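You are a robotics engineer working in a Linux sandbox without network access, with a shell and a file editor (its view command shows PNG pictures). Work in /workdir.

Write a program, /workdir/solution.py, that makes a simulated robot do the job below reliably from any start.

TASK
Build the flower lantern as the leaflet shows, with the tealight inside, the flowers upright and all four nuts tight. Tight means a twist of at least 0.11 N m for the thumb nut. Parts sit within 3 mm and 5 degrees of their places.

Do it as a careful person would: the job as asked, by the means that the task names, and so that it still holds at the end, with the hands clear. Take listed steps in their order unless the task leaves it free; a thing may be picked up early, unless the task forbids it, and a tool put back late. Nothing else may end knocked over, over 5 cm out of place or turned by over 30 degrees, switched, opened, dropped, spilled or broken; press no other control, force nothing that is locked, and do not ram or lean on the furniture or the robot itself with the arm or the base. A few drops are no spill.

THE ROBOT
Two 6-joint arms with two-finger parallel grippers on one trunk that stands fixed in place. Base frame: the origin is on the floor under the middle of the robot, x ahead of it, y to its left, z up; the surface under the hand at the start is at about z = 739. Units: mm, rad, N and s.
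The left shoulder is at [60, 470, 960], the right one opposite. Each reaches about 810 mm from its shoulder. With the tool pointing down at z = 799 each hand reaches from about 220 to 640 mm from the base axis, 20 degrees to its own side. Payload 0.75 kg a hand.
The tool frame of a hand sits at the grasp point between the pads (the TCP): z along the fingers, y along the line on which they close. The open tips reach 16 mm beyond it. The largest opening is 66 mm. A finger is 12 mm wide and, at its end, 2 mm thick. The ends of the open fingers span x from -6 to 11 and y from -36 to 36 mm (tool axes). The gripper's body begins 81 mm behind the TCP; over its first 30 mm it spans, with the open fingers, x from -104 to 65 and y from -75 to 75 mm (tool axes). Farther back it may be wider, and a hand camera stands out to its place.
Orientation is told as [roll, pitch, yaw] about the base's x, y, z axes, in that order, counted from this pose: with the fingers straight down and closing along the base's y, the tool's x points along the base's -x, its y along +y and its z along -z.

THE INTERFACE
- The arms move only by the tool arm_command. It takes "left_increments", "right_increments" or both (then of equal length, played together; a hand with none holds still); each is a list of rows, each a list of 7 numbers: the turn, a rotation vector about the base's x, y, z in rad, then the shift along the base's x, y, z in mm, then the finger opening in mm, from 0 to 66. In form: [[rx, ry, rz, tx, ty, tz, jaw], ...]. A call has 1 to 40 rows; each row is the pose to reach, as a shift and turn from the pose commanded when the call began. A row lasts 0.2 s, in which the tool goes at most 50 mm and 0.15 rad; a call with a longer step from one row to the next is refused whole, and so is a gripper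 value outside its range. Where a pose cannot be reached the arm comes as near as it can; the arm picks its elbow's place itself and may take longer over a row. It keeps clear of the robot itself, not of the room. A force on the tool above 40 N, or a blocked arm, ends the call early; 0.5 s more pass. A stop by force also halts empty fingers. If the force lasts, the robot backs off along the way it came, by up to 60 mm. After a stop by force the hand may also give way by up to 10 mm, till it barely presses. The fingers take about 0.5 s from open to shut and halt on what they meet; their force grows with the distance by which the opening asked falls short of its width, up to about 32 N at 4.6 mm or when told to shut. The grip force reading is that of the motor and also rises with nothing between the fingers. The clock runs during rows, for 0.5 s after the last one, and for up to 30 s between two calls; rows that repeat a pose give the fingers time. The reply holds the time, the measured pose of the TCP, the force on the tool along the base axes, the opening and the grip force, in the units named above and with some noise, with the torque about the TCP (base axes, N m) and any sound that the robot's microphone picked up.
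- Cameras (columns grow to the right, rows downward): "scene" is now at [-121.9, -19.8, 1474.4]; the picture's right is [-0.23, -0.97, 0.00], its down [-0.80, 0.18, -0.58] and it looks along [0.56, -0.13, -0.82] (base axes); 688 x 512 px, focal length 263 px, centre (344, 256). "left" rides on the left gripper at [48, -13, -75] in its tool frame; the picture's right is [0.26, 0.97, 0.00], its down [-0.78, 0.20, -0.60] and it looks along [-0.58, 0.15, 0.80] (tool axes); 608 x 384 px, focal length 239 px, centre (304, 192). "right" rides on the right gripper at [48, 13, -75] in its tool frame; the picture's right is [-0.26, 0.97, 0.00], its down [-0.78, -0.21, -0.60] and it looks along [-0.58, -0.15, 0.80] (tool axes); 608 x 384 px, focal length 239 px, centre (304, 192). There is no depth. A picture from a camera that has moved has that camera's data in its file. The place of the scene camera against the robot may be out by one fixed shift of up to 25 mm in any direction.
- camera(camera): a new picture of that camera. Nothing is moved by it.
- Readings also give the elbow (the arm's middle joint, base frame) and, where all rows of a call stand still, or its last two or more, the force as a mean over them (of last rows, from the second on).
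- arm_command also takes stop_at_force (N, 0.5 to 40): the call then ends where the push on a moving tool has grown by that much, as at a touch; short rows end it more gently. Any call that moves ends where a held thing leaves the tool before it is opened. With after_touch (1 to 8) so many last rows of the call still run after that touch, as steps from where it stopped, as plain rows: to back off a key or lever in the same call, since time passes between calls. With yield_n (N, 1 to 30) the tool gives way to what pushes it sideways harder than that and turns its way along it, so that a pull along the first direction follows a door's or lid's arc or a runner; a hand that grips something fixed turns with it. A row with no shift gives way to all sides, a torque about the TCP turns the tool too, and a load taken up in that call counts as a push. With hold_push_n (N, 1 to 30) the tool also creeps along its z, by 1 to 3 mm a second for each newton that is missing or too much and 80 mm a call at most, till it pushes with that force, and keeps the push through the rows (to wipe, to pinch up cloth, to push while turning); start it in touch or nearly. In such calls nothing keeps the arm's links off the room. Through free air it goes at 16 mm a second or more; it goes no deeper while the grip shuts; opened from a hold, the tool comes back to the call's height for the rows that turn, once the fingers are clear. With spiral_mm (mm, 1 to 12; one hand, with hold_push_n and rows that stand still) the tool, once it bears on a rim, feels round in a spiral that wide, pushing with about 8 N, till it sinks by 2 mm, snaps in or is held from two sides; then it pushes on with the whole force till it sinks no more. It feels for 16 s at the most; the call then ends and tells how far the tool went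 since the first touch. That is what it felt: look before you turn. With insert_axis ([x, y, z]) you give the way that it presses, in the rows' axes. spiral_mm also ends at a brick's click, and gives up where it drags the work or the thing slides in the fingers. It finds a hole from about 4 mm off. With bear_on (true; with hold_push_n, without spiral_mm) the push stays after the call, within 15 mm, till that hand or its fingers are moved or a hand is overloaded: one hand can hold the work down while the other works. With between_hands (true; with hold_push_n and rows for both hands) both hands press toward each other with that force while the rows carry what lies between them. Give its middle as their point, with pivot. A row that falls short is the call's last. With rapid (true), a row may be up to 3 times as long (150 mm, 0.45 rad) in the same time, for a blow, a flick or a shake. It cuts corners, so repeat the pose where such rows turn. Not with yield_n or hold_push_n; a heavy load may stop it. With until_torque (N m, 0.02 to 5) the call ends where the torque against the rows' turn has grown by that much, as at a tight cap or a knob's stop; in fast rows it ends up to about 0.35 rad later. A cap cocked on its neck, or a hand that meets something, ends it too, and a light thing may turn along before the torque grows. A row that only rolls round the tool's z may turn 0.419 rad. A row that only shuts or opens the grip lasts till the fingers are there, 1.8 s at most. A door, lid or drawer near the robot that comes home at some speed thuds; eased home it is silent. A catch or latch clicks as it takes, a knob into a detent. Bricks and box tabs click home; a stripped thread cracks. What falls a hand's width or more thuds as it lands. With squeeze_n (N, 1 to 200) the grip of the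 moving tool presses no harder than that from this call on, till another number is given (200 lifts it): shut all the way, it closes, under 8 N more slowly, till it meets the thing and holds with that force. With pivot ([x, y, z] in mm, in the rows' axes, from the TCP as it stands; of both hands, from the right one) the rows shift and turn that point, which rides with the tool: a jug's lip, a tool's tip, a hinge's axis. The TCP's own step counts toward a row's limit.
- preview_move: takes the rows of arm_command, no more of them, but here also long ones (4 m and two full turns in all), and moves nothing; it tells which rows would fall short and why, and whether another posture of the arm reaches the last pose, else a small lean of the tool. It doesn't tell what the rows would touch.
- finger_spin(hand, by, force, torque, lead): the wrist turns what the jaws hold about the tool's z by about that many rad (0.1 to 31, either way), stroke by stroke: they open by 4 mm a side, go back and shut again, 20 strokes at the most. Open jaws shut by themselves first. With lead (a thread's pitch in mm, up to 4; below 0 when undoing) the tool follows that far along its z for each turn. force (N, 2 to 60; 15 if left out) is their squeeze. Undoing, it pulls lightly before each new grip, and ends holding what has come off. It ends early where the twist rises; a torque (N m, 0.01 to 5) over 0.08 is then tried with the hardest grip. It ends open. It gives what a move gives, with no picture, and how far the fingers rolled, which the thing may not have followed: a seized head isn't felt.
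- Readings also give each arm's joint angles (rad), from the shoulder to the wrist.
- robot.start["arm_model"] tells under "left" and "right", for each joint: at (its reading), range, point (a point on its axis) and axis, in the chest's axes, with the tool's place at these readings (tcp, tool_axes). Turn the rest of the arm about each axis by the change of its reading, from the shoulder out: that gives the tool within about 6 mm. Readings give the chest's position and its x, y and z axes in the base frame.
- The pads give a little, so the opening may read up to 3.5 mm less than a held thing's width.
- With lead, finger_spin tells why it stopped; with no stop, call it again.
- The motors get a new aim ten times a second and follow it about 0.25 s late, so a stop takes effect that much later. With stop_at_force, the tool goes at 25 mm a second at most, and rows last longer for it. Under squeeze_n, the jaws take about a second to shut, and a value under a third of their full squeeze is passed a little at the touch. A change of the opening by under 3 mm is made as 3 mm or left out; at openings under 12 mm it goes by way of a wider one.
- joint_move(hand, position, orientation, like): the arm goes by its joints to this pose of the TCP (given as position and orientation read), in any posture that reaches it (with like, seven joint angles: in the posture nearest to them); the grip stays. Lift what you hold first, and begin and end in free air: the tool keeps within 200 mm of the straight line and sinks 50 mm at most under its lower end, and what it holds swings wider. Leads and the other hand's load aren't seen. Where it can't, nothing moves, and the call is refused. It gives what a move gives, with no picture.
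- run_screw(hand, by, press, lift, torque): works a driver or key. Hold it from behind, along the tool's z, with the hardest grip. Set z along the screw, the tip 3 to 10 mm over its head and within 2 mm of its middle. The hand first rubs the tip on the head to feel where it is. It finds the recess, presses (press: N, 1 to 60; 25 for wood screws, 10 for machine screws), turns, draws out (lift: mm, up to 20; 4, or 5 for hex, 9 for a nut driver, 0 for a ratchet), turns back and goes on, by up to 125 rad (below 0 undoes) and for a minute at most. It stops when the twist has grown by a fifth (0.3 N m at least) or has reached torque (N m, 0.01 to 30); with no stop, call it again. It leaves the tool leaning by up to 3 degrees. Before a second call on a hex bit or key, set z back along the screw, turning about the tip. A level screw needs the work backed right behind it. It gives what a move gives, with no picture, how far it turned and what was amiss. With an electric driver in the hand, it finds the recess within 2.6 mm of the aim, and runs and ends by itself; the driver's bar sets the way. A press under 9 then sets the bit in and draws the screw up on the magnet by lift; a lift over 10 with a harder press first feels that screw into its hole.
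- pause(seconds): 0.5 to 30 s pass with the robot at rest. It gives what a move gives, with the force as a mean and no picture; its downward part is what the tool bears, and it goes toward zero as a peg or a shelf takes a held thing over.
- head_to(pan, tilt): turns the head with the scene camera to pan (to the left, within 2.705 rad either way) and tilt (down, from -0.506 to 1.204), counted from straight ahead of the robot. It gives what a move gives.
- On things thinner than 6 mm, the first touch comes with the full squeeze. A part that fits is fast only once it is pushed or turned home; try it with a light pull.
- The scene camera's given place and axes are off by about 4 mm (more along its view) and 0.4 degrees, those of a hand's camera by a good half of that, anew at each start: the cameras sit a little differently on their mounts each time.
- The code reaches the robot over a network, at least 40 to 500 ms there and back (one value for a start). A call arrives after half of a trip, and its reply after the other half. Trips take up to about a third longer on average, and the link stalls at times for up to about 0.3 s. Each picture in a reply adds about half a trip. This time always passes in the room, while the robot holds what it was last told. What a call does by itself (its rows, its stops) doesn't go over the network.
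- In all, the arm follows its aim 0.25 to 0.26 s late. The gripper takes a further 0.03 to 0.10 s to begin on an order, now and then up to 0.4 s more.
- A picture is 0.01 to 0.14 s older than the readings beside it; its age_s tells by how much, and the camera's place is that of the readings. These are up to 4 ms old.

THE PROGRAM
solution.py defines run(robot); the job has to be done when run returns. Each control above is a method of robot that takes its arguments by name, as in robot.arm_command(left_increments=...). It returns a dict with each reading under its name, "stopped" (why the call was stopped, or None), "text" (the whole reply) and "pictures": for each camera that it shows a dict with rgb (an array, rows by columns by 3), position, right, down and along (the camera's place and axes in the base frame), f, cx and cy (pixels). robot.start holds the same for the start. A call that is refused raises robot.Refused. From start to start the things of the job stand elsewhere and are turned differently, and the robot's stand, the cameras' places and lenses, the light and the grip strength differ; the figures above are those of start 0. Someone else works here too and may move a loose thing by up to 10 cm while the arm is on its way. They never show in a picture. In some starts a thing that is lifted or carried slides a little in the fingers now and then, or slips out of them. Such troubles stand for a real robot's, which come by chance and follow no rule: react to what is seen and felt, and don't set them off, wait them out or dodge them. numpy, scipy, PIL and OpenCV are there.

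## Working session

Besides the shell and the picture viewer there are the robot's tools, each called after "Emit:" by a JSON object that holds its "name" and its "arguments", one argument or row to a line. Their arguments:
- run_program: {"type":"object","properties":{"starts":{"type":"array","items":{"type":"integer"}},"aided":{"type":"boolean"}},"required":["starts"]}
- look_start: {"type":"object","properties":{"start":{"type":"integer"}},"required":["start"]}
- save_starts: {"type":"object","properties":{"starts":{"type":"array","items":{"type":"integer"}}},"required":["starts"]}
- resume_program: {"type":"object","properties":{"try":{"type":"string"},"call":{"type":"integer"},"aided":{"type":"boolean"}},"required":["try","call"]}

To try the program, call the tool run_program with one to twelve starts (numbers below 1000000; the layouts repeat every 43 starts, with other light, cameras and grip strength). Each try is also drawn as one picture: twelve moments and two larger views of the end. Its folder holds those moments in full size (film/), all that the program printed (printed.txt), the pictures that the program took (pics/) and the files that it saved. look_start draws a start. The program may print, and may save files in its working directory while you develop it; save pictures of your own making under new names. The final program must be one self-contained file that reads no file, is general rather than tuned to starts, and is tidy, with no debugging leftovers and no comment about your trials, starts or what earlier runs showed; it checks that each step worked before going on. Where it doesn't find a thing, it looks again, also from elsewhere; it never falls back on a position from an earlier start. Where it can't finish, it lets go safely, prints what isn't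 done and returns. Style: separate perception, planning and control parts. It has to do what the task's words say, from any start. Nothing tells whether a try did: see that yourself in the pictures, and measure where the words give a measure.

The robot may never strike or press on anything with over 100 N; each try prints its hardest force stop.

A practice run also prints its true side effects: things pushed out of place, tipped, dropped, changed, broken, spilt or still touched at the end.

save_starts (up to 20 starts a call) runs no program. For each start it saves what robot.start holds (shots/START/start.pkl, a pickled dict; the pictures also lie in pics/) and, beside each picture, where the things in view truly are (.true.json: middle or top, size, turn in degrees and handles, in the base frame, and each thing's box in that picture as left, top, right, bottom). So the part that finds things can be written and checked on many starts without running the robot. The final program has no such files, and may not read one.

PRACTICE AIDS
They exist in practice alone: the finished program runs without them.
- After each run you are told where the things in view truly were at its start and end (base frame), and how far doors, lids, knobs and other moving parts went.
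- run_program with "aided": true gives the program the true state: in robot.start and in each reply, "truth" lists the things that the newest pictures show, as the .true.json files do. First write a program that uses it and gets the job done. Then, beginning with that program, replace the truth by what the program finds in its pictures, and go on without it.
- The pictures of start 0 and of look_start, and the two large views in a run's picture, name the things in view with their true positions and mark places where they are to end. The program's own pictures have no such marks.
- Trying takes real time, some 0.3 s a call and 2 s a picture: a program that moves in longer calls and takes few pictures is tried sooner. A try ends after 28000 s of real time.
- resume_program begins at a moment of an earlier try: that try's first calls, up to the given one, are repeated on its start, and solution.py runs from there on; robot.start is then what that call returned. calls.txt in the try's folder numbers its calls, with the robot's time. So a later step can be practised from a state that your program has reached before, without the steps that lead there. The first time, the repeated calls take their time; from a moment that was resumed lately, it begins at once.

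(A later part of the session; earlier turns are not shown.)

```bash
cd /workdir; cat dev/p8_skills.py
```

```text
# ======================================================================================
# Control: the hands' skills
# ======================================================================================

PARKED = {side: pose((260, 440 * sign, 1000), POINTING_DOWN) for side, sign in SIDES.items()}
# From where the left hand surveys the bench (x, y, z, roll, pitch, yaw); the right one mirrors it.
SURVEY = ((240, 370, 1000, 0.1, 0.3, 0.2), (330, 330, 1000, 0, 0.2, -0.2), (430, 340, 980, 0.1, -0.1, 0.6),
          (530, 300, 965, 0, -0.35, -0.3), (510, 210, 975, 0.15, -0.3, 0.5), (520, 150, 965, -0.35, -0.4, -0.9),
          (430, 130, 990, -0.35, -0.1, -1.6), (400, 200, 950, 0.05, 0.15, -2.3), (290, 130, 1020, -0.25, 0.1, -1.2),
          (250, 130, 980, -0.1, 0.15, -0.3), (350, 150, 950, 0.2, -0.2, 0.5), (450, 140, 950, -0.15, -0.25, 0.0),
          (400, 300, 1010, 0, 0.1, 2.0))
# The aim is off by these shifts in turn, where a part doesn't go in at once.
SEARCH = np.vstack([np.zeros((2, 3)), 1.2 * ring_directions(4), 2.2 * ring_directions(6) @ rot_z(0.5), 3.2 * ring_directions(6)])
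STROKE = 2.7          # the wrist rolls from minus to plus this angle
FREE_RUN = 35.5       # a nut turns at least this far from the start of its thread before it meets the roof
NUT_OPENING = 33.0
GENTLE_SQUEEZE, FULL_SQUEEZE = 12.0, 200.0  # in N; the tealight's shell is thin
TIGHT = 0.19          # the twist, in N m, to which the nuts are tightened; the wrist's friction is part of it


class Hand:
    """An arm that takes, carries and puts the bench's parts."""

    def __init__(self, arm, planner):
        self.arm, self.side, self.planner, self.bench = arm, arm.side, planner, planner.bench
        self.part = self.grip = self.held = None  # what it holds, how, and at which pose in the tool's frame
        self.goal = None                          # the pose, in the base's frame, at which that is to sit
        self.view = None

    # ---- moving and looking

    def load(self):
        return np.zeros((0, 3)) if self.part is None else apply(self.held, self.part.shape.skin[::7])

    def aloft(self, T):
        return self.planner.aloft(self.side, T, self.load())

    def travel(self, T):
        self.arm.follow(self.planner.way(self.side, self.arm.tool, T, self.load()))
        self.carry()

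    def park(self):
        if np.linalg.norm(difference(self.arm.tool, PARKED[self.side])[:3]) > 40:
            self.travel(self.aloft(PARKED[self.side]))

    def carry(self):
        if self.part is not None:
            self.part.pose = self.arm.tool @ self.held

    def look(self):
        self.carry()
        self.view = self.arm.look()
        return self.view

    def survey(self, variant):
        """Views of this hand's half of the bench; each variant looks from somewhat elsewhere."""
        sign, views = SIDES[self.side], []
        if self.part is None:
            self.arm.jaw = FULL_OPENING
        for x, y, z, roll, pitch, yaw in SURVEY:
            place = np.array([x, y * sign, z]) + min(variant, 1) * rot_z(2.4 * variant) @ (35, 0, 0)
            self.travel(self.aloft(pose(place, tool_axes(roll * sign, pitch, yaw * sign + 0.3 * np.sin(variant)))))
            views.append(self.look())
            if self.part is not None:
                self.view.free = self.view.uncovered(self.load())
        self.park()
        return views

    def locate(self, part, shift=3.0):
        """Corrects, by the last view, the pose of a part that stands on the bench."""
        if part is self.bench.base:
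            return self.locate_lantern(shift)
        on_edge = -2 < self.bench.beyond_edge(part.pose[:3, 3]) < part.shape.radius
        flat = not on_edge and tilt_of(part.pose) < (0.1 if part.shape.turns else 0.5)
        lean = 0.003 if flat else 0.03 if part.shape.turns else 0.05
        spread = spread_of([shift, shift, 0.5 if flat else 0.9], [lean, lean, shift / max(part.shape.radius, 40)])
        if part.shape is PANE:
            fit = fit_racked(part.pose, shift, [self.view], self.bench.others(part))
        else:
            fit = fit_shape(part.shape, levelled(part.pose) if flat else part.pose, spread, [self.view], self.bench.others(part))
        log("   locate", part.shape.name, txt(fit.pose), mm(difference(fit.pose, part.pose)), "%.2f %d" % (fit.support, fit.seen))
        debug(self.view, part.shape, fit.pose, self.bench.others(part), False, (), fit.support)
        if fit.seen > 60:
            if fit.support < (0.35 if np.linalg.norm((fit.pose - part.pose)[:3, 3]) < shift else 0.5):
                raise Trouble(f"the {part.shape.name} is not where it was")
            part.pose = fit.pose

    def locate_lantern(self, shift, pivot=None, swing=0.0):
        """Corrects the lantern's pose by the last view; it may have swung about a pivot."""
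        bench = self.bench
        guesses = swung(bench.base.pose, bench.base.pose[:3, 3] if pivot is None else pivot, swing)
        fit = fit_lantern(guesses, spread_of([shift, shift, max(0.5, shift / 4)], [0.003, 0.003, shift / 80]), [self.view], bench)
        debug(self.view, BASE, fit.pose, bench.others(*bench.lantern()), False, bench.riders(), fit.support)
        if fit.seen > 60 and fit.support > 0.4:
            bench.move_base(fit.pose)
        elif fit.seen > 200:
            raise Trouble("the lantern is not where it was")

    def squared(self, held):
        """A pose in the tool's frame without what the pads don't allow."""
        axes, shape = held[:3, :3], self.part.shape
        point = apply(held, self.grip.point) * [1, 0, 1]
        axes = turn_between(axes[:, 2], unit(axes[:, 2] * [1, 0, 1])) @ axes
        if shape in (POST, PANE):
            axes = axes @ rot_z(-wrap(np.arctan2(axes[1, 0], axes[1, 1]), np.pi))
        return pose(point, axes) @ pose(-self.grip.point)

    def feel_held(self, pivoted=False):
        """Looks how the held part lies between the pads."""
        fit = fit_held(self.part.shape, self.squared(self.held), self.look(), pivoted)
        log("   held", mm(difference(fit.pose, self.held)), "%.2f %d" % (fit.support, fit.seen))
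        debug(self.view, self.part.shape, fit.pose, (), True, (), fit.support)
        if fit.support < (0.22 if self.part.shape is NUT else 0.35) or not self.holds(self.grip.width):
            raise Trouble(f"the {self.part.shape.name} isn't seen between the fingers")
        self.held = fit.pose
        self.carry()

    # ---- taking and putting

    def holds(self, width):
        return -max(3.8, 0.15 * width) < self.arm.opening - width < 1.5 and self.arm.opening > 1.2

    def shut_on(self, shape, width):
        self.arm.set_jaw(0, squeeze_n=GENTLE_SQUEEZE if shape is TEALIGHT else FULL_SQUEEZE)
        log("   width", self.arm.opening)
        if not self.holds(width):
            raise Trouble(f"the grip missed the {shape.name}")

    def grasp(self, part, grip, tool):
        """Looks at the part from near and shuts the fingers on it; returns where the tool was to be for that."""
        arm, in_part, middle = self.arm, inverse(part.pose) @ tool, part.middle
        arm.jaw = grip.opening
        self.travel(backed(tool, STAND_OFF))
        self.look()
        self.locate(part)
        ideal = part.pose @ in_part
        may_turn = part.shape.turns or self.planner.clearance(ideal, grip.opening, self.planner.obstacles(part)) > 1.5
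        tool = ideal if may_turn else shifted(tool, part.middle - middle)
        arm.line(backed(tool, 22))
        arm.line(backed(tool, 5), 60)
        arm.settle(tool, across=1.0, along=1.0, angle=0.02, tries=6)
        log("   at grip", mm(arm.miss(tool, (0, 0, 0))))
        self.shut_on(part.shape, grip.width)
        return ideal

    def take(self, part, grip):
        arm = self.arm
        tool = self.grasp(part, grip, self.planner.taking(self.side, part, grip, self.planner.obstacles(part))[1])
        self.part, self.grip = part, grip
        self.held = self.squared(inverse(arm.tool) @ tool @ grip.held)
        into = np.kron(np.eye(2), arm.tool[:3, :3].T)
        spread = into @ spread_of([1.5, 1.5, 0.5], [0.005, 0.005, 0.02]) @ into.T
        fit = fit_shape(part.shape, self.held, spread, [self.look()], self.bench.others(part), held=True)
        log("   gripped", mm(difference(fit.pose, self.held)), "%.2f %d" % (fit.support, fit.seen))
        self.held, gripped = fit.pose, self.view
        arm.line(raised(arm.tool, LIFT), 60)
        self.feel_held()
        if part.shape is NUT:
            reversal = signs_of_reversal(gripped, gripped.tool @ fit.pose) + signs_of_reversal(self.view, part.pose)
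            log("   reversal %.2f" % reversal)
            if reversal > 0:
                self.held = self.held @ pose(UP * NUT_HEIGHT, rot_y(np.pi))
                self.grip = min(GRIPS[NUT], key=lambda other: np.cos(other.tilt - grip.tilt))
                self.carry()

    def press(self, T, depth):
        """Goes down to depth below T, or bears on what is in the way; returns how far above T the tool then is."""
        self.arm.line(raised(T, -depth), 20, bearing=True)
        self.carry()
        return self.arm.tool[2, 3] - T[2, 3]

    def let_go(self):
        self.arm.relax()
        self.carry()
        self.arm.set_jaw(self.arm.opening + 1 + RELEASE)
        self.part = None
        self.arm.line(raised(self.arm.tool, STAND_OFF), 60)

    def ways_held(self):
        """The poses in the tool's frame to plan with: as the part is held and, if that is near enough, as it was to be."""
        off = difference(*(held @ pose(self.grip.point) for held in (self.held, self.grip.held)))
        return [self.held, self.grip.held][:2 if np.linalg.norm(off[:3]) < 5 and np.linalg.norm(off[3:]) < 0.1 else 1]

    def placing(self, places, lift=LIFT):
        """The pose in which the held part is best let go on one of the places, or None."""
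        for held in self.ways_held():
            tool = self.planner.putting(self.side, self.part.shape, places, held, self.grip.width, self.planner.obstacles(self.part), lift)[1]
            if tool is not None:
                return tool @ held

    def seating(self, seat):
        return self.placing([self.bench.seat_pose(self.part.shape, seat)], ENTRY[self.part.shape] + 12)

    def put(self, places):
        """Stands the held part on the best of the places."""
        part, place = self.part, self.placing(places)
        if place is None:
            raise Trouble(f"the {part.shape.name} can't be put down as it is held")
        tipped = tilt_of(place) > 0.1
        self.travel(raised(place @ inverse(self.held), LIFT + 5))
        self.feel_held()
        self.arm.line(raised(place @ inverse(self.held), 8), 60)
        left = self.press(place @ inverse(self.held), 4)
        log("   put", "%.1f" % left, self.arm.force)
        if left > 4:
            raise Trouble(f"something is in the way of the {part.shape.name}")
        self.let_go()
        part.pose = at_rest(part, places[0][2, 3])
        self.look()
        self.locate(part, 5.0 if tipped else 2.0)

    def lay_down(self):
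        """Lowers the held part, however it lies between the pads, on a roomy place and lets go."""
        places, crowding = self.planner.spots(self.part.shape, self.planner.obstacles(self.part))
        height = max(FINGERTIP, self.load()[:, 2].max())
        place = places[np.argmin(crowding + stretch_cost(self.planner.stretch(self.side, places + UP * (height + Kinematics.HAND + LIFT))))]
        self.travel(pose(place + UP * (height + LIFT), POINTING_DOWN))
        self.press(pose(place + UP * height, POINTING_DOWN), 4)
        self.let_go()

    def drag(self, grip, route):
        """Slides the lantern over the board, by each of the route's shifts in turn, watching how it swings."""
        arm, bench = self.arm, self.bench
        tool = self.grasp(bench.base, grip, bench.base.pose @ grip.tool)
        handle = apply(bench.base.pose, grip.point)
        in_tool, start, origin, sink = apply(inverse(tool), handle), arm.tool, bench.base.pose[:3, 3], 1.5
        bench.move_base(shifted(bench.base.pose, (apply(start, in_tool) - handle) * [1, 1, 0]))
        for shift in route[1:]:
            step = (origin + shift - bench.base.pose[:3, 3]) * [1, 1, 0]
            goal = shifted(arm.tool, apply(trailing(bench.base.pose, grip, step), grip.point) - apply(bench.base.pose, grip.point))
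            goal = pose([*goal[:2, 3], start[2, 3] - sink], start[:3, :3])
            if self.planner.stretch(self.side, wrists(goal)) > WRIST_REACH + 5:
                break
            arm.line(goal, 60, bearing=True)
            sink = np.clip(sink + arm.tool[2, 3] - start[2, 3] - 0.4, 1, 8)  # the pull makes the soft arm ride up
            T, handle = trailing(bench.base.pose, grip, step), apply(arm.tool, in_tool)
            bench.move_base(shifted(T, (handle - apply(T, grip.point)) * [1, 1, 0]))
            log("   drag", mm(arm.miss(goal, (0, 0, 0))), arm.force, arm.opening, "rise %.1f sink %.1f" % (arm.tool[2, 3] - start[2, 3], sink))
            if grip.width == ROD_WIDTH:
                self.look()
                self.locate_lantern(3.0, handle, 0.4)
        left = self.press(pose([*arm.tool[:2, 3], start[2, 3]], arm.tool[:3, :3]), 4)
        log("   dragged %.1f" % left)
        if left > 3.8 and grip.width == POST_WIDTH and not bench.built(PANE):
            self.keep_post(grip)
            raise Trouble("the post by which the lantern was dragged has left its pocket")
        self.let_go()
        self.look()
        self.locate_lantern(5.0, handle, 0.4)

    def keep_post(self, handle):
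        """From now on, counts the post that served as a handle as a part that is held."""
        self.part = min(self.bench.built(POST), key=lambda post: np.linalg.norm(post.middle - self.arm.tool[:3, 3]))
        self.grip = min(GRIPS[POST], key=lambda grip: abs(grip.tilt - handle.tilt))
        self.part.seat, self.held = None, self.grip.held @ pose(UP * (POCKET_FLOOR + self.grip.point[2] - handle.point[2]))

    def withdraw(self):
        """Gets clear after some trouble, with the part only if that is still held."""
        arm = self.arm
        arm.relax()
        if self.part is not None and not self.holds(self.grip.width):
            self.part = None
        if self.part is None and arm.jaw == 0:
            arm.set_jaw(arm.opening + 1 + RELEASE)
        arm.line(self.aloft(arm.tool), 60)
        self.park()

    # ---- building

    def aim(self, height):
        """The tool's pose with the held part at a height over its seat."""
        base = self.bench.base.pose
        return pose(apply(base, self.goal[:3, 3] + UP * height), rot_z(yaw_of(base)) @ self.goal[:3, :3]) @ inverse(self.held)

    def viewpoint(self, near):
        """A pose level with near from which the camera shows the lantern well."""
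        group, best = self.bench.lantern(), (-np.inf, near)
        for shift in np.vstack([np.zeros(3), *(radius * ring_directions(8) for radius in (45, 90, 135))]):
            T = shifted(near, shift)
            if 800 - 3 * np.linalg.norm(shift) > best[0] and self.planner.stretch(self.side, wrists(T)) < WRIST_REACH:
                others = [*self.bench.others(*group, self.part), Part(self.part.shape, T @ self.held)]
                length = np.minimum(group_edges(group, np.eye(4), self.view.moved_to(T), others, False)[4], 3).sum()
                best = max(best, (min(length, 800) - 3 * np.linalg.norm(shift), T), key=lambda pair: pair[0])
        return best[1]

    def bring(self, seat):
        """Brings the held part near a seat and finds how the two lie."""
        bench, shape = self.bench, self.part.shape
        if shape is NUT:
            self.held = pose(self.held[:3, 3], self.grip.held[:3, :3])
        place = self.seating(seat)
        if place is None:
            raise Trouble(f"the {shape.name} can't be built in as it is held")
        axes = (inverse(bench.base.pose) @ place)[:3, :3]
        self.goal = pose(SEATS[shape][seat][:3, 3], axes)
        if shape is NUT:
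            self.goal[:3, :3] = rot_z(self.arm.postures([place @ inverse(self.held)])[0][5] + STROKE) @ axes
        self.travel(self.viewpoint(self.aloft(self.aim(ENTRY[shape] + 12))))
        self.feel_held()
        self.locate_lantern(4.0)

    def hover(self, entry, offset, pivoted):
        """Sets the held part just over the height at which something guides it to its seat; returns the
        tool's pose at the touch."""
        arm, guided = self.arm, entry < ENTRY[self.part.shape]
        arm.line(self.aim(entry + 6), 25, guided)
        self.feel_held(pivoted)
        self.locate_lantern(1.5)
        over = shifted(self.aim(entry + 3), offset)
        arm.line(over, 20, guided)
        arm.settle(over, self.held[:3, 3], across=0.7, tries=3, bearing=guided)
        log("   above", mm(arm.miss(over, self.held[:3, 3])), arm.force, arm.bias * 1e3)
        return raised(over, -3)

    def went_straight(self, entry):
        """Whether the held part is seen to be in its guides, and not just to have turned or slid between the pads."""
        before = self.held
        self.feel_held(True)
        turn = np.linalg.norm(difference(self.held, before)[3:])
        log("   straight %.3f %.1f" % (turn, self.arm.tool[2, 3] - self.aim(entry)[2, 3]))
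        return turn < 0.045 and self.arm.tool[2, 3] < self.aim(entry)[2, 3] - 2.5

    def feed(self, entry, offsets):
        """Sets the held part into what guides it from a height over its seat on, searching if it lands on the rim."""
        for k, offset in enumerate(offsets):
            left = self.press(self.hover(entry, offset, k > 0), 7)
            log("   in %.1f" % left, self.arm.force)
            if left < -3.7 and (self.arm.force[2] < 9 or entry < 10) and (self.part.shape is not PANE or self.went_straight(entry)):
                return
            self.arm.line(self.aim(entry + 11), 30, bearing=True)
        raise Trouble(f"the {self.part.shape.name} doesn't go in")

    def lower(self):
        """Leads the held part down to its seat."""
        arm, shape = self.arm, self.part.shape
        if ENTRY[shape] > 30:
            if any(self.press(self.aim(ENTRY[shape] - depth), 0) > 5 for depth in (17, 29)):
                raise Trouble(f"the {shape.name} jams")
            arm.line(self.aim(18), 45, bearing=True)
            log("   down", mm(arm.miss(self.aim(18), self.held[:3, 3])), arm.force)
        if shape is POST:
            self.feed(BASE_TOP - POCKET_FLOOR, 0.6 * SEARCH[:12])
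        for depth in (4, 6, 8):
            left = self.press(self.aim(0), depth)
            log("   seat %.1f" % left, arm.force)
            if left < (2.0 if depth < 8 else 3.6):
                return
            arm.line(raised(arm.tool, 6), 30, bearing=True)
        raise Trouble(f"the {shape.name} doesn't go home")

    def build(self, seat):
        """Builds in the held part."""
        part, bench = self.part, self.bench
        self.bring(seat)
        if part.shape is NUT:
            return self.screw_on(seat)
        self.travel(self.aim(ENTRY[part.shape] + 16))
        self.feed(ENTRY[part.shape], SEARCH)
        self.lower()
        self.let_go()
        part.seat, part.pose = seat, bench.seat_pose(part.shape, seat)
        try:
            self.look()
            self.locate_lantern(2.0)
            seen = look_at_seat(part.shape, seat, [self.view], bench, bench.others(part), 0.4, 9.0)
            if seen is None or seen.seat is None:
                raise Trouble(f"the {part.shape.name} doesn't sit in its place")
        except Trouble:
            part.seat = None
            raise

    # ---- the nuts

    def sight_rod(self, seat):
        """Corrects the lantern's place by a rod's tip, seen from two sides past the held nut: the roof has play."""
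        bench = self.bench
        self.travel(self.planner.drawn_in(self.side, self.aim(ENTRY[NUT] + 35)) @ pose(axes=rot_z(np.pi)))
        views = [self.look()]
        self.arm.roll(-np.pi)
        views.append(self.look())
        for view in views:
            view.free = view.uncovered(self.load(), margin=2)
        self.locate_lantern(1.5)
        tip = bench.base.pose @ pose(ROD_PLACES[seat] + UP * (ROD_TOP - ROD_TIP.height))
        fit = fit_shape(ROD_TIP, tip, spread_of(1.3, 1e-4), views)
        log("   tip", mm(difference(fit.pose, tip))[:3], "%.2f %d" % (fit.support, fit.seen), *[(fit_shape(ROD_TIP, tip, spread_of([1.3, 1.3, 0.01], 1e-4), [v]).pose - tip)[:2, 3] for v in views])
        debug(self.view, ROD_TIP, fit.pose, (), False, (), fit.support)
        if fit.support < 0.35:
            raise Trouble("the rod's tip isn't seen")
        bench.move_base(shifted(bench.base.pose, (fit.pose - tip)[:3, 3] * [1, 1, 0]))

    def line_up(self, offset):
        """Sets the held nut just over its rod; returns the tool's pose at the touch. The aim has to be true:
        the jolt with which the thread takes a nut that is held aside can throw a post out of its pocket."""
        arm = self.arm
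        for _ in range(5):
            arm.line(self.aim(ENTRY[NUT] + 10), 50)
            self.feel_held()
            self.held = pose(self.held[:3, 3], self.grip.held[:3, :3])
            over = shifted(self.aim(ENTRY[NUT] + 3.5), offset)
            arm.line(raised(over, 0.5), 20)
            arm.settle(over, self.held[:3, 3], across=0.6, along=2.0, tries=4)
            log("   above", mm(arm.miss(over, self.held[:3, 3])), arm.force, self.held[:3, 3])
            if np.hypot(*arm.miss(over, self.held[:3, 3])[:2]) < 0.8:
                return raised(over, -3.5)
        raise Trouble("the nut can't be lined up with its rod")

    def screw_on(self, seat):
        """Starts the held nut on its rod, and screws it down."""
        arm, nut = self.arm, self.part
        for offset in 0.7 * SEARCH[:6]:
            self.sight_rod(seat)
            left = self.press(self.line_up(offset), 6)
            log("   on rod %.1f" % left, arm.force)
            turned = STROKE - arm.joints[5]
            arm.roll(turned)
            arm.relax()
            self.feel_held()
            height = nut.pose[2, 3] - self.bench.seat_pose(NUT, seat)[2, 3]
            log("   height %.1f" % height)
            if height < ENTRY[NUT] - 1:
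                self.part, nut.seat, nut.pose = None, seat, raised(self.bench.seat_pose(NUT, seat), height)
                return self.screw_down(nut, turned)
            arm.roll(-STROKE - arm.joints[5], sink=-1.0)
            arm.line(self.aim(ENTRY[NUT] + 11), 30, bearing=True)
        raise Trouble("the nut doesn't go on its rod")

    def over_nut(self, nut, axes):
        """The tool's pose to turn a nut, with the fingertips clear of the roof."""
        plate = self.bench.seat_pose(NUT, nut.seat)[2, 3]
        return pose([*nut.pose[:2, 3], max(plate + 4.5, nut.pose[2, 3] + 2) + FINGERTIP], axes)

    def return_to(self, nut):
        """Brings the open fingers round a nut that is on its rod."""
        grip = BUILDING_GRIPS[NUT][0]
        tool = self.planner.building(self.side, NUT, nut.seat, grip.held, grip.width, self.planner.obstacles(nut))[1]
        axes = rot_z(self.arm.postures([tool])[0][5] - STROKE) @ tool[:3, :3]
        self.arm.jaw = NUT_OPENING
        self.travel(raised(self.over_nut(nut, axes), 25))
        self.look()
        self.locate_lantern(3.0)
        self.arm.line(raised(self.over_nut(nut, axes), 14), 30)
        self.arm.settle(raised(self.over_nut(nut, axes), 10), across=1.0)
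        self.arm.line(raised(self.over_nut(nut, axes), 2), 30)

    def regrip(self, nut):
        """Opens, rolls back and shuts on the nut again; returns its gap over the roof."""
        arm, bench = self.arm, self.bench
        arm.set_jaw(NUT_OPENING)
        low = bench.seat_pose(NUT, nut.seat)[2, 3] + 3 + FINGERTIP - arm.tool[2, 3]
        if low > 0:
            arm.line(raised(arm.tool, low + 2), 20)
            log("   lifted %.1f" % low, arm.tool[2, 3])
        views = [self.look()]
        arm.roll(-STROKE - arm.joints[5])
        fit = fit_nut_on_rod(nut.pose, [*views, self.look()], bench.others(nut))
        gap = fit.pose[2, 3] - bench.seat_pose(NUT, nut.seat)[2, 3]
        log("   nut gap %.2f" % gap, mm(difference(fit.pose, nut.pose))[:3], "%.2f" % fit.support, apply(inverse(arm.tool), fit.pose[:3, 3]))
        debug(self.view, NUT, fit.pose, (), False, (), fit.support)
        if fit.support < 0.4:
            raise Trouble("the nut isn't seen on its rod")
        bench.move_base(shifted(bench.base.pose, (fit.pose - nut.pose)[:3, 3] * [1, 1, 0]))
        nut.pose = levelled(fit.pose)
        tool = self.over_nut(nut, rot_z(yaw_of(arm.tool @ pose(axes=POINTING_DOWN))) @ POINTING_DOWN)
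        miss = arm.miss(tool, (0, 0, 12))
        if np.hypot(*miss[:2]) > 1.5 or abs(miss[2]) > 1.5 or np.hypot(*miss[3:5]) > 0.025:
            arm.settle(tool, (0, 0, 12), across=1.0, along=1.2, angle=0.016)
            log("   settled", mm(miss), mm(arm.miss(tool, (0, 0, 12))))
        self.shut_on(NUT, 2 * NUT_RADIUS)
        return gap

    def stroke(self, free):
        """Turns the gripped nut, briskly by as much as it is known to run free and then step by step,
        till it resists or the wrist's stroke ends; tells whether it resists."""
        arm = self.arm
        if free > 0.3 and arm.roll(min(free, STROKE - arm.joints[5]), until_torque=0.12):
            return True
        while arm.joints[5] < STROKE - 0.1:
            arm.roll(0.15)
            log("   step q6 %.2f" % arm.joints[5], "%.2f" % arm.twist, arm.force)
            if arm.twist > 0.095:
                return True
        return False

    def tighten(self):
        """Twists the gripped nut, pressing on it so that the lantern doesn't turn along; tells whether it is tight."""
        arm, twists = self.arm, [0.0]
        for k in range(14):
            arm.roll(0.025, sink=0.7 * (k < 8))
            twists.append(arm.twist)
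            log("   more q6 %.2f" % arm.joints[5], "%.2f" % arm.twist, arm.force)
            if min(twists[-2:]) > TIGHT or (k > 2 and max(twists[-3:]) < 0.07) or arm.joints[5] > STROKE + 0.25:
                break
        return min(twists[-2:]) > TIGHT or np.median(twists[-5:]) > 0.8 * TIGHT

    def screw_down(self, nut, turned=None):
        """Screws down a nut round which the fingers are, and which has been turned by that much, if that is known."""
        arm, resisted = self.arm, False
        for _ in range(14):
            gap = self.regrip(nut)
            begin = arm.joints[5]
            free = 0.0 if resisted else 2 * STROKE * (gap > 1.8) if turned is None else FREE_RUN - turned
            resisted = self.stroke(free)
            nut.tight = resisted and self.tighten()
            if turned is not None:
                turned += arm.joints[5] - begin
            log("   turned", turned, arm.twist, arm.force, nut.tight)
            if nut.tight:
                break
            arm.relax()
            nut.pose = raised(nut.pose, -0.6)
        self.let_go()
        self.look()
        self.locate_lantern(4.0, nut.pose[:3, 3], 0.75)
        if not nut.tight:
            raise Trouble("the nut doesn't get tight")
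```

```bash
cd /workdir; cat dev/p9_task.py dev/p5_world.py
```

```text
# ======================================================================================
# The job
# ======================================================================================

MOST_STEPS, MOST_TROUBLES, MOST_TROUBLES_IN_A_ROW, MOST_DRAGS_IN_A_ROW = 90, 12, 4, 5


class Builder:
    """Does, step by step, what the state of the bench calls for."""

    def __init__(self, robot):
        arms = {side: Arm(robot, side) for side in SIDES}
        self.bench = Bench()
        self.planner = Planner(self.bench, {side: arm.kinematics for side, arm in arms.items()})
        self.hands = {side: Hand(arm, self.planner) for side, arm in arms.items()}
        self.surveys = self.drags = 0  # the drags since a part was last built in
        self.early_views = []  # kept until the arms are calibrated
        self.calibrated = self.started = False

    def hand(self, side):
        """The hand of that side, with the other one out of its way."""
        for hand in self.hands.values():
            if hand.side != side:
                hand.park()
        return self.hands[side]

    def calibrate(self, views):
        """Finds the cameras' colour casts, the arms' errors and the board, by which the frame is levelled."""
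        for side, hand in self.hands.items():
            own = [view for view in views if view.side == side]
            hand.arm.balance = white_balance(own)
            for view in own:
                view.balance = hand.arm.balance
        calibrate(views, [view.free for view in views])
        board = find_board(views)
        self.bench.board = levelled(board)
        for hand in self.hands.values():
            hand.arm.kinematics.stand = self.bench.board @ inverse(board)
        for view in views:
            view.locate()
        self.calibrated = True

    def look_round(self):
        """Surveys the bench with both hands, and again from elsewhere while a part is missing."""
        for hand in self.hands.values():
            hand.withdraw()
        views = []
        for _ in range(2):
            views += [view for side in SIDES for view in self.hand(side).survey(self.surveys)]
            self.surveys += 1
            if not self.calibrated:
                self.early_views += views
                self.calibrate(self.early_views)
                self.early_views = []
            take_stock(views, self.bench, [hand.part for hand in self.hands.values() if hand.part], not self.started)
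            if not any(self.bench.missing(shape) for shape in SEATS):
                break

    def shift(self, sites, parts, users=None):
        """Shifts one of the parts, or else a neighbour that keeps the hands from it; tells whether it could."""
        plans = [sites.shifting(part, users) for part in parts]
        if all(plan[0] == np.inf for plan in plans):
            plans += [sites.shifting(other, keep_clear=[part]) for part in parts for other in self.planner.hindering(part)]
        cost, part, side, grip, place = min(plans, key=lambda plan: plan[0])
        if cost == np.inf:
            return False
        log("SHIFT", part.shape.name, txt(part.pose), "->", txt(place), side, "%.0f" % np.degrees(grip.tilt), "%.1f" % cost)
        hand = self.hand(side)
        hand.take(part, grip)
        if hand.placing([place]) is not None:
            hand.put([place])
        return True

    def set_down(self, hand):
        """Stands what a hand holds on a free place, a pane in a rack."""
        part, bench = hand.part, self.bench
        if part.shape is PANE:
            places = [rack.pose for rack in bench.racks if all(np.linalg.norm(pane.middle - rack.middle) > 50 for pane in bench.loose(PANE))]
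        else:
            holds = [(0, hand.side, held, hand.grip.width) for held in hand.ways_held()]
            places = [self.planner.setting_down(part, holds, [(hand.side, grip) for grip in BUILDING_GRIPS[part.shape][::2]])[2]]
        if not places or places[0] is None:
            raise Trouble(f"no place was found for the {part.shape.name}")
        self.hand(hand.side).put(places)

    def go_on_with(self, hand):
        """Builds in, or else sets down, what a hand holds after some trouble."""
        shape = hand.part.shape
        if shape is self.bench.due() and hand.grip in BUILDING_GRIPS[shape] and (shape is PANE or not hand.part.retried):
            hand.part.retried = True
            for seat in self.bench.open_seats(shape):
                if hand.seating(seat) is not None:
                    return self.hand(hand.side).build(seat)
        self.set_down(hand)

    def retighten(self, nut):
        grip, obstacles = BUILDING_GRIPS[NUT][0], self.planner.obstacles(nut)
        cost, side = min((self.planner.building(side, NUT, nut.seat, grip.held, grip.width, obstacles)[0], side) for side in SIDES)
        if cost == np.inf:
            raise Trouble("a nut on its rod is out of reach")
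        self.hand(side).return_to(nut)
        self.hands[side].screw_down(nut)

    def move_lantern(self, sites):
        """Clears the lantern's route of one part or, if it is clear, drags the lantern."""
        blockers = sites.blockers()
        if blockers:
            sizes = sorted({part.shape.radius for part in blockers}, reverse=True)
            if not any(self.shift(sites, [part for part in blockers if part.shape.radius == size]) for size in sizes):
                raise Trouble(f"the {blockers[0].shape.name} can't be cleared out of the lantern's way")
            return
        if self.drags >= MOST_DRAGS_IN_A_ROW:
            raise Trouble(f"no place for the lantern lets the hands build in the {self.bench.due().name}")
        self.drags += 1
        side, grip, route = self.planner.dragging(sites.shifts[sites.next_route])
        log("DRAG", txt(self.bench.base.pose), route[-1], len(route), "of", len(sites.next_route), side, grip.point, "%.0f" % np.degrees(grip.tilt))
        self.hand(side).drag(grip, route)

    def step(self):
        bench, planner, shape = self.bench, self.planner, self.bench.due()
        for hand in self.hands.values():
            if hand.part is not None:
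                return self.go_on_with(hand)
        for nut in bench.built(NUT):
            if not nut.tight:
                return self.retighten(nut)
        if shape is None:
            return
        if not bench.loose(shape):
            raise Trouble(f"no {shape.name} was found")
        self.started = True
        sites = Sites(planner)
        if sites.hopeless():
            raise Trouble(f"the {shape.name}'s seat is out of the hands' reach")
        if len(sites.next_route) > 1:
            return self.move_lantern(sites)
        options = planner.building_options(shape)
        for seat, ways in options.items():
            plan = planner.direct(bench.loose(shape), ways)
            if plan is not None:
                part, side, grip = plan
                log("BUILD", shape.name, txt(part.pose), "seat", seat, side, "%.0f" % np.degrees(grip.tilt))
                self.hand(side).take(part, grip)
                self.drags = 0
                return self.hands[side].build(seat) if self.hands[side].grip is grip else None
        users = [way[1:] for way in next(iter(options.values()))[:6]]
        if users and shape is not PANE and self.shift(sites, bench.loose(shape), users):
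            return
        sites = Sites(planner, stay=False)
        if len(sites.next_route) == 1:
            raise Trouble(f"no way was found to build in the {shape.name}")
        self.move_lantern(sites)

    def undone(self):
        left = [f"{len(self.bench.open_seats(shape))} x {shape.name} not built in" for shape in SEATS if self.bench.open_seats(shape)]
        return left + ["a nut not tight" for nut in self.bench.built(NUT) if not nut.tight]

    def work(self, setbacks):
        """Builds until all is done or there has been too much trouble, that is, one of the setbacks."""
        troubles, in_a_row, unsure = 0, 0, True
        for hand in self.hands.values():
            hand.arm.take_charge()
        for _ in range(MOST_STEPS):
            if not self.undone() or troubles >= MOST_TROUBLES or in_a_row >= MOST_TROUBLES_IN_A_ROW:
                break
            try:
                if unsure:
                    self.look_round()
                self.step()
                in_a_row, unsure = 0, False
            except setbacks as trouble:
                print(f"Trouble: {trouble}.")
                log_trouble()
                troubles, in_a_row, unsure = troubles + 1, in_a_row + 1, True

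    def finish(self, setbacks):
        """Sets down whatever is still held and takes the hands away."""
        for hand, way in itertools.product(self.hands.values(), (self.set_down, Hand.lay_down)):
            try:
                hand.withdraw()
                if hand.part is not None:
                    way(hand)
                    hand.park()
            except setbacks as trouble:
                print(f"Trouble: {trouble}.")


def run(robot):
    builder, setbacks = Builder(robot), (Trouble, robot.Refused)
    builder.work(setbacks)
    builder.finish(setbacks)
    print("Not done: " + ", ".join(builder.undone()) + "." if builder.undone() else "The lantern is built.")


# ======================================================================================
# What is known of the bench
# ======================================================================================

TABLE = 739.0
RACK = Shape("rack", "tan", 4.0, 2).block((52, 18, 13)).finish()
POST_TOP = POCKET_FLOOR + POST_HEIGHT

# Where the parts belong, in the base's frame, in the leaflet's order.
SEATS = {
    TEALIGHT: [pose(UP * BASE_TOP)],
    POST: [pose(place + UP * POCKET_FLOOR) for place in ROD_PLACES],
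    PANE: [standing(0, 0, BASE_TOP, k * np.pi / 2) @ pose((0, 40, 0)) for k in range(4)],
    ROOF: [pose(UP * POST_TOP)],
    NUT: [pose(place + UP * (POST_TOP + ROOF_PLATE)) for place in ROD_PLACES],
}
# How far above its seat a part first meets what guides it there.
ENTRY = {TEALIGHT: RING_TOP - BASE_TOP, POST: ROD_TOP - POCKET_FLOOR, PANE: POST_TOP - BASE_TOP,
         ROOF: ROD_TOP - POST_TOP, NUT: ROD_TOP - POST_TOP - ROOF_PLATE}


def steps_from(shape):
    return list(SEATS)[list(SEATS).index(shape):]


class Part:
    """A thing at its pose; seat is its number among SEATS once it is built in."""

    def __init__(self, shape, T):
        self.shape, self.pose, self.seat = shape, T, None
        self.tight = self.retried = False

    @property
    def middle(self):
        return apply(self.pose, self.shape.middle)

    @property
    def skin(self):
        return apply(self.pose, self.shape.skin)


class Bench:
    """The board, the parts and the panes' racks."""

    def __init__(self):
        self.board = pose((450, 0, TABLE + BOARD_SIZE[2]))  # the middle of its top, until it is found
        self.base = Part(BASE, self.board)
        self.parts, self.racks = [self.base], []

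    @property
    def level(self):
        return self.board[2, 3]

    def loose(self, shape=None):
        return [part for part in self.parts if shape in (None, part.shape) and part.seat is None]

    def built(self, shape=None):
        return [part for part in self.parts if shape in (None, part.shape) and part.seat is not None]

    def lantern(self):
        return [self.base, *self.built()]

    def open_seats(self, shape):
        return [k for k in range(len(SEATS[shape])) if k not in [part.seat for part in self.built(shape)]]

    def missing(self, shape):
        return len(SEATS[shape]) - sum(part.shape is shape for part in self.parts)

    def due(self):
        """The shape that is to be built in next, or None."""
        return next((shape for shape in SEATS if self.open_seats(shape)), None)

    def riders(self):
        """The parts that are built in, with their poses in the base's frame."""
        return [Part(part.shape, inverse(self.base.pose) @ part.pose) for part in self.built()]

    def seat_pose(self, shape, seat):
        return self.base.pose @ SEATS[shape][seat]

    def others(self, *parts):
        return [part for part in self.parts + self.racks if part not in parts]

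    def move_base(self, T):
        change, self.base.pose = T @ inverse(self.base.pose), T
        for part in self.built():
            part.pose = change @ part.pose

    def beyond_edge(self, points):
        """How far points lie outside the board's outline."""
        return (abs(apply(inverse(self.board), points)[..., :2]) - BOARD_SIZE[:2] / 2).max(-1)

    def outward(self, point):
        """The direction in which the board's nearest edge faces."""
        local = apply(inverse(self.board), point)[:2]
        axis = np.argmax(abs(local) - BOARD_SIZE[:2] / 2)
        return self.board[:3, axis] * np.sign(local[axis])

    def height_over_ground(self, points):
        """The distance of points from the board or the table."""
        over = points[..., 2] - self.level
        return np.minimum(np.maximum(over, self.beyond_edge(points)), over + BOARD_SIZE[2])

    def bears(self, part):
        """Whether a loose part rests on the board or the table, or on the roof between the rods."""
        local = apply(inverse(self.base.pose), part.skin) - UP * (POST_TOP + ROOF_PLATE)
        on_roof = abs(local[:, 2].min()) < 5 and 6 < np.linalg.norm((ROD_PLACES - local.mean(0))[:, :2], axis=1).min() < 50
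        return abs(self.height_over_ground(part.skin).min()) < 6 or on_roof and bool(self.built(ROOF))

    def ceiling(self):
        """The height above which all is clear."""
        return max([self.level + ROD_TOP] + [part.pose[2, 3] + part.shape.height for part in self.built()]) + 18
```

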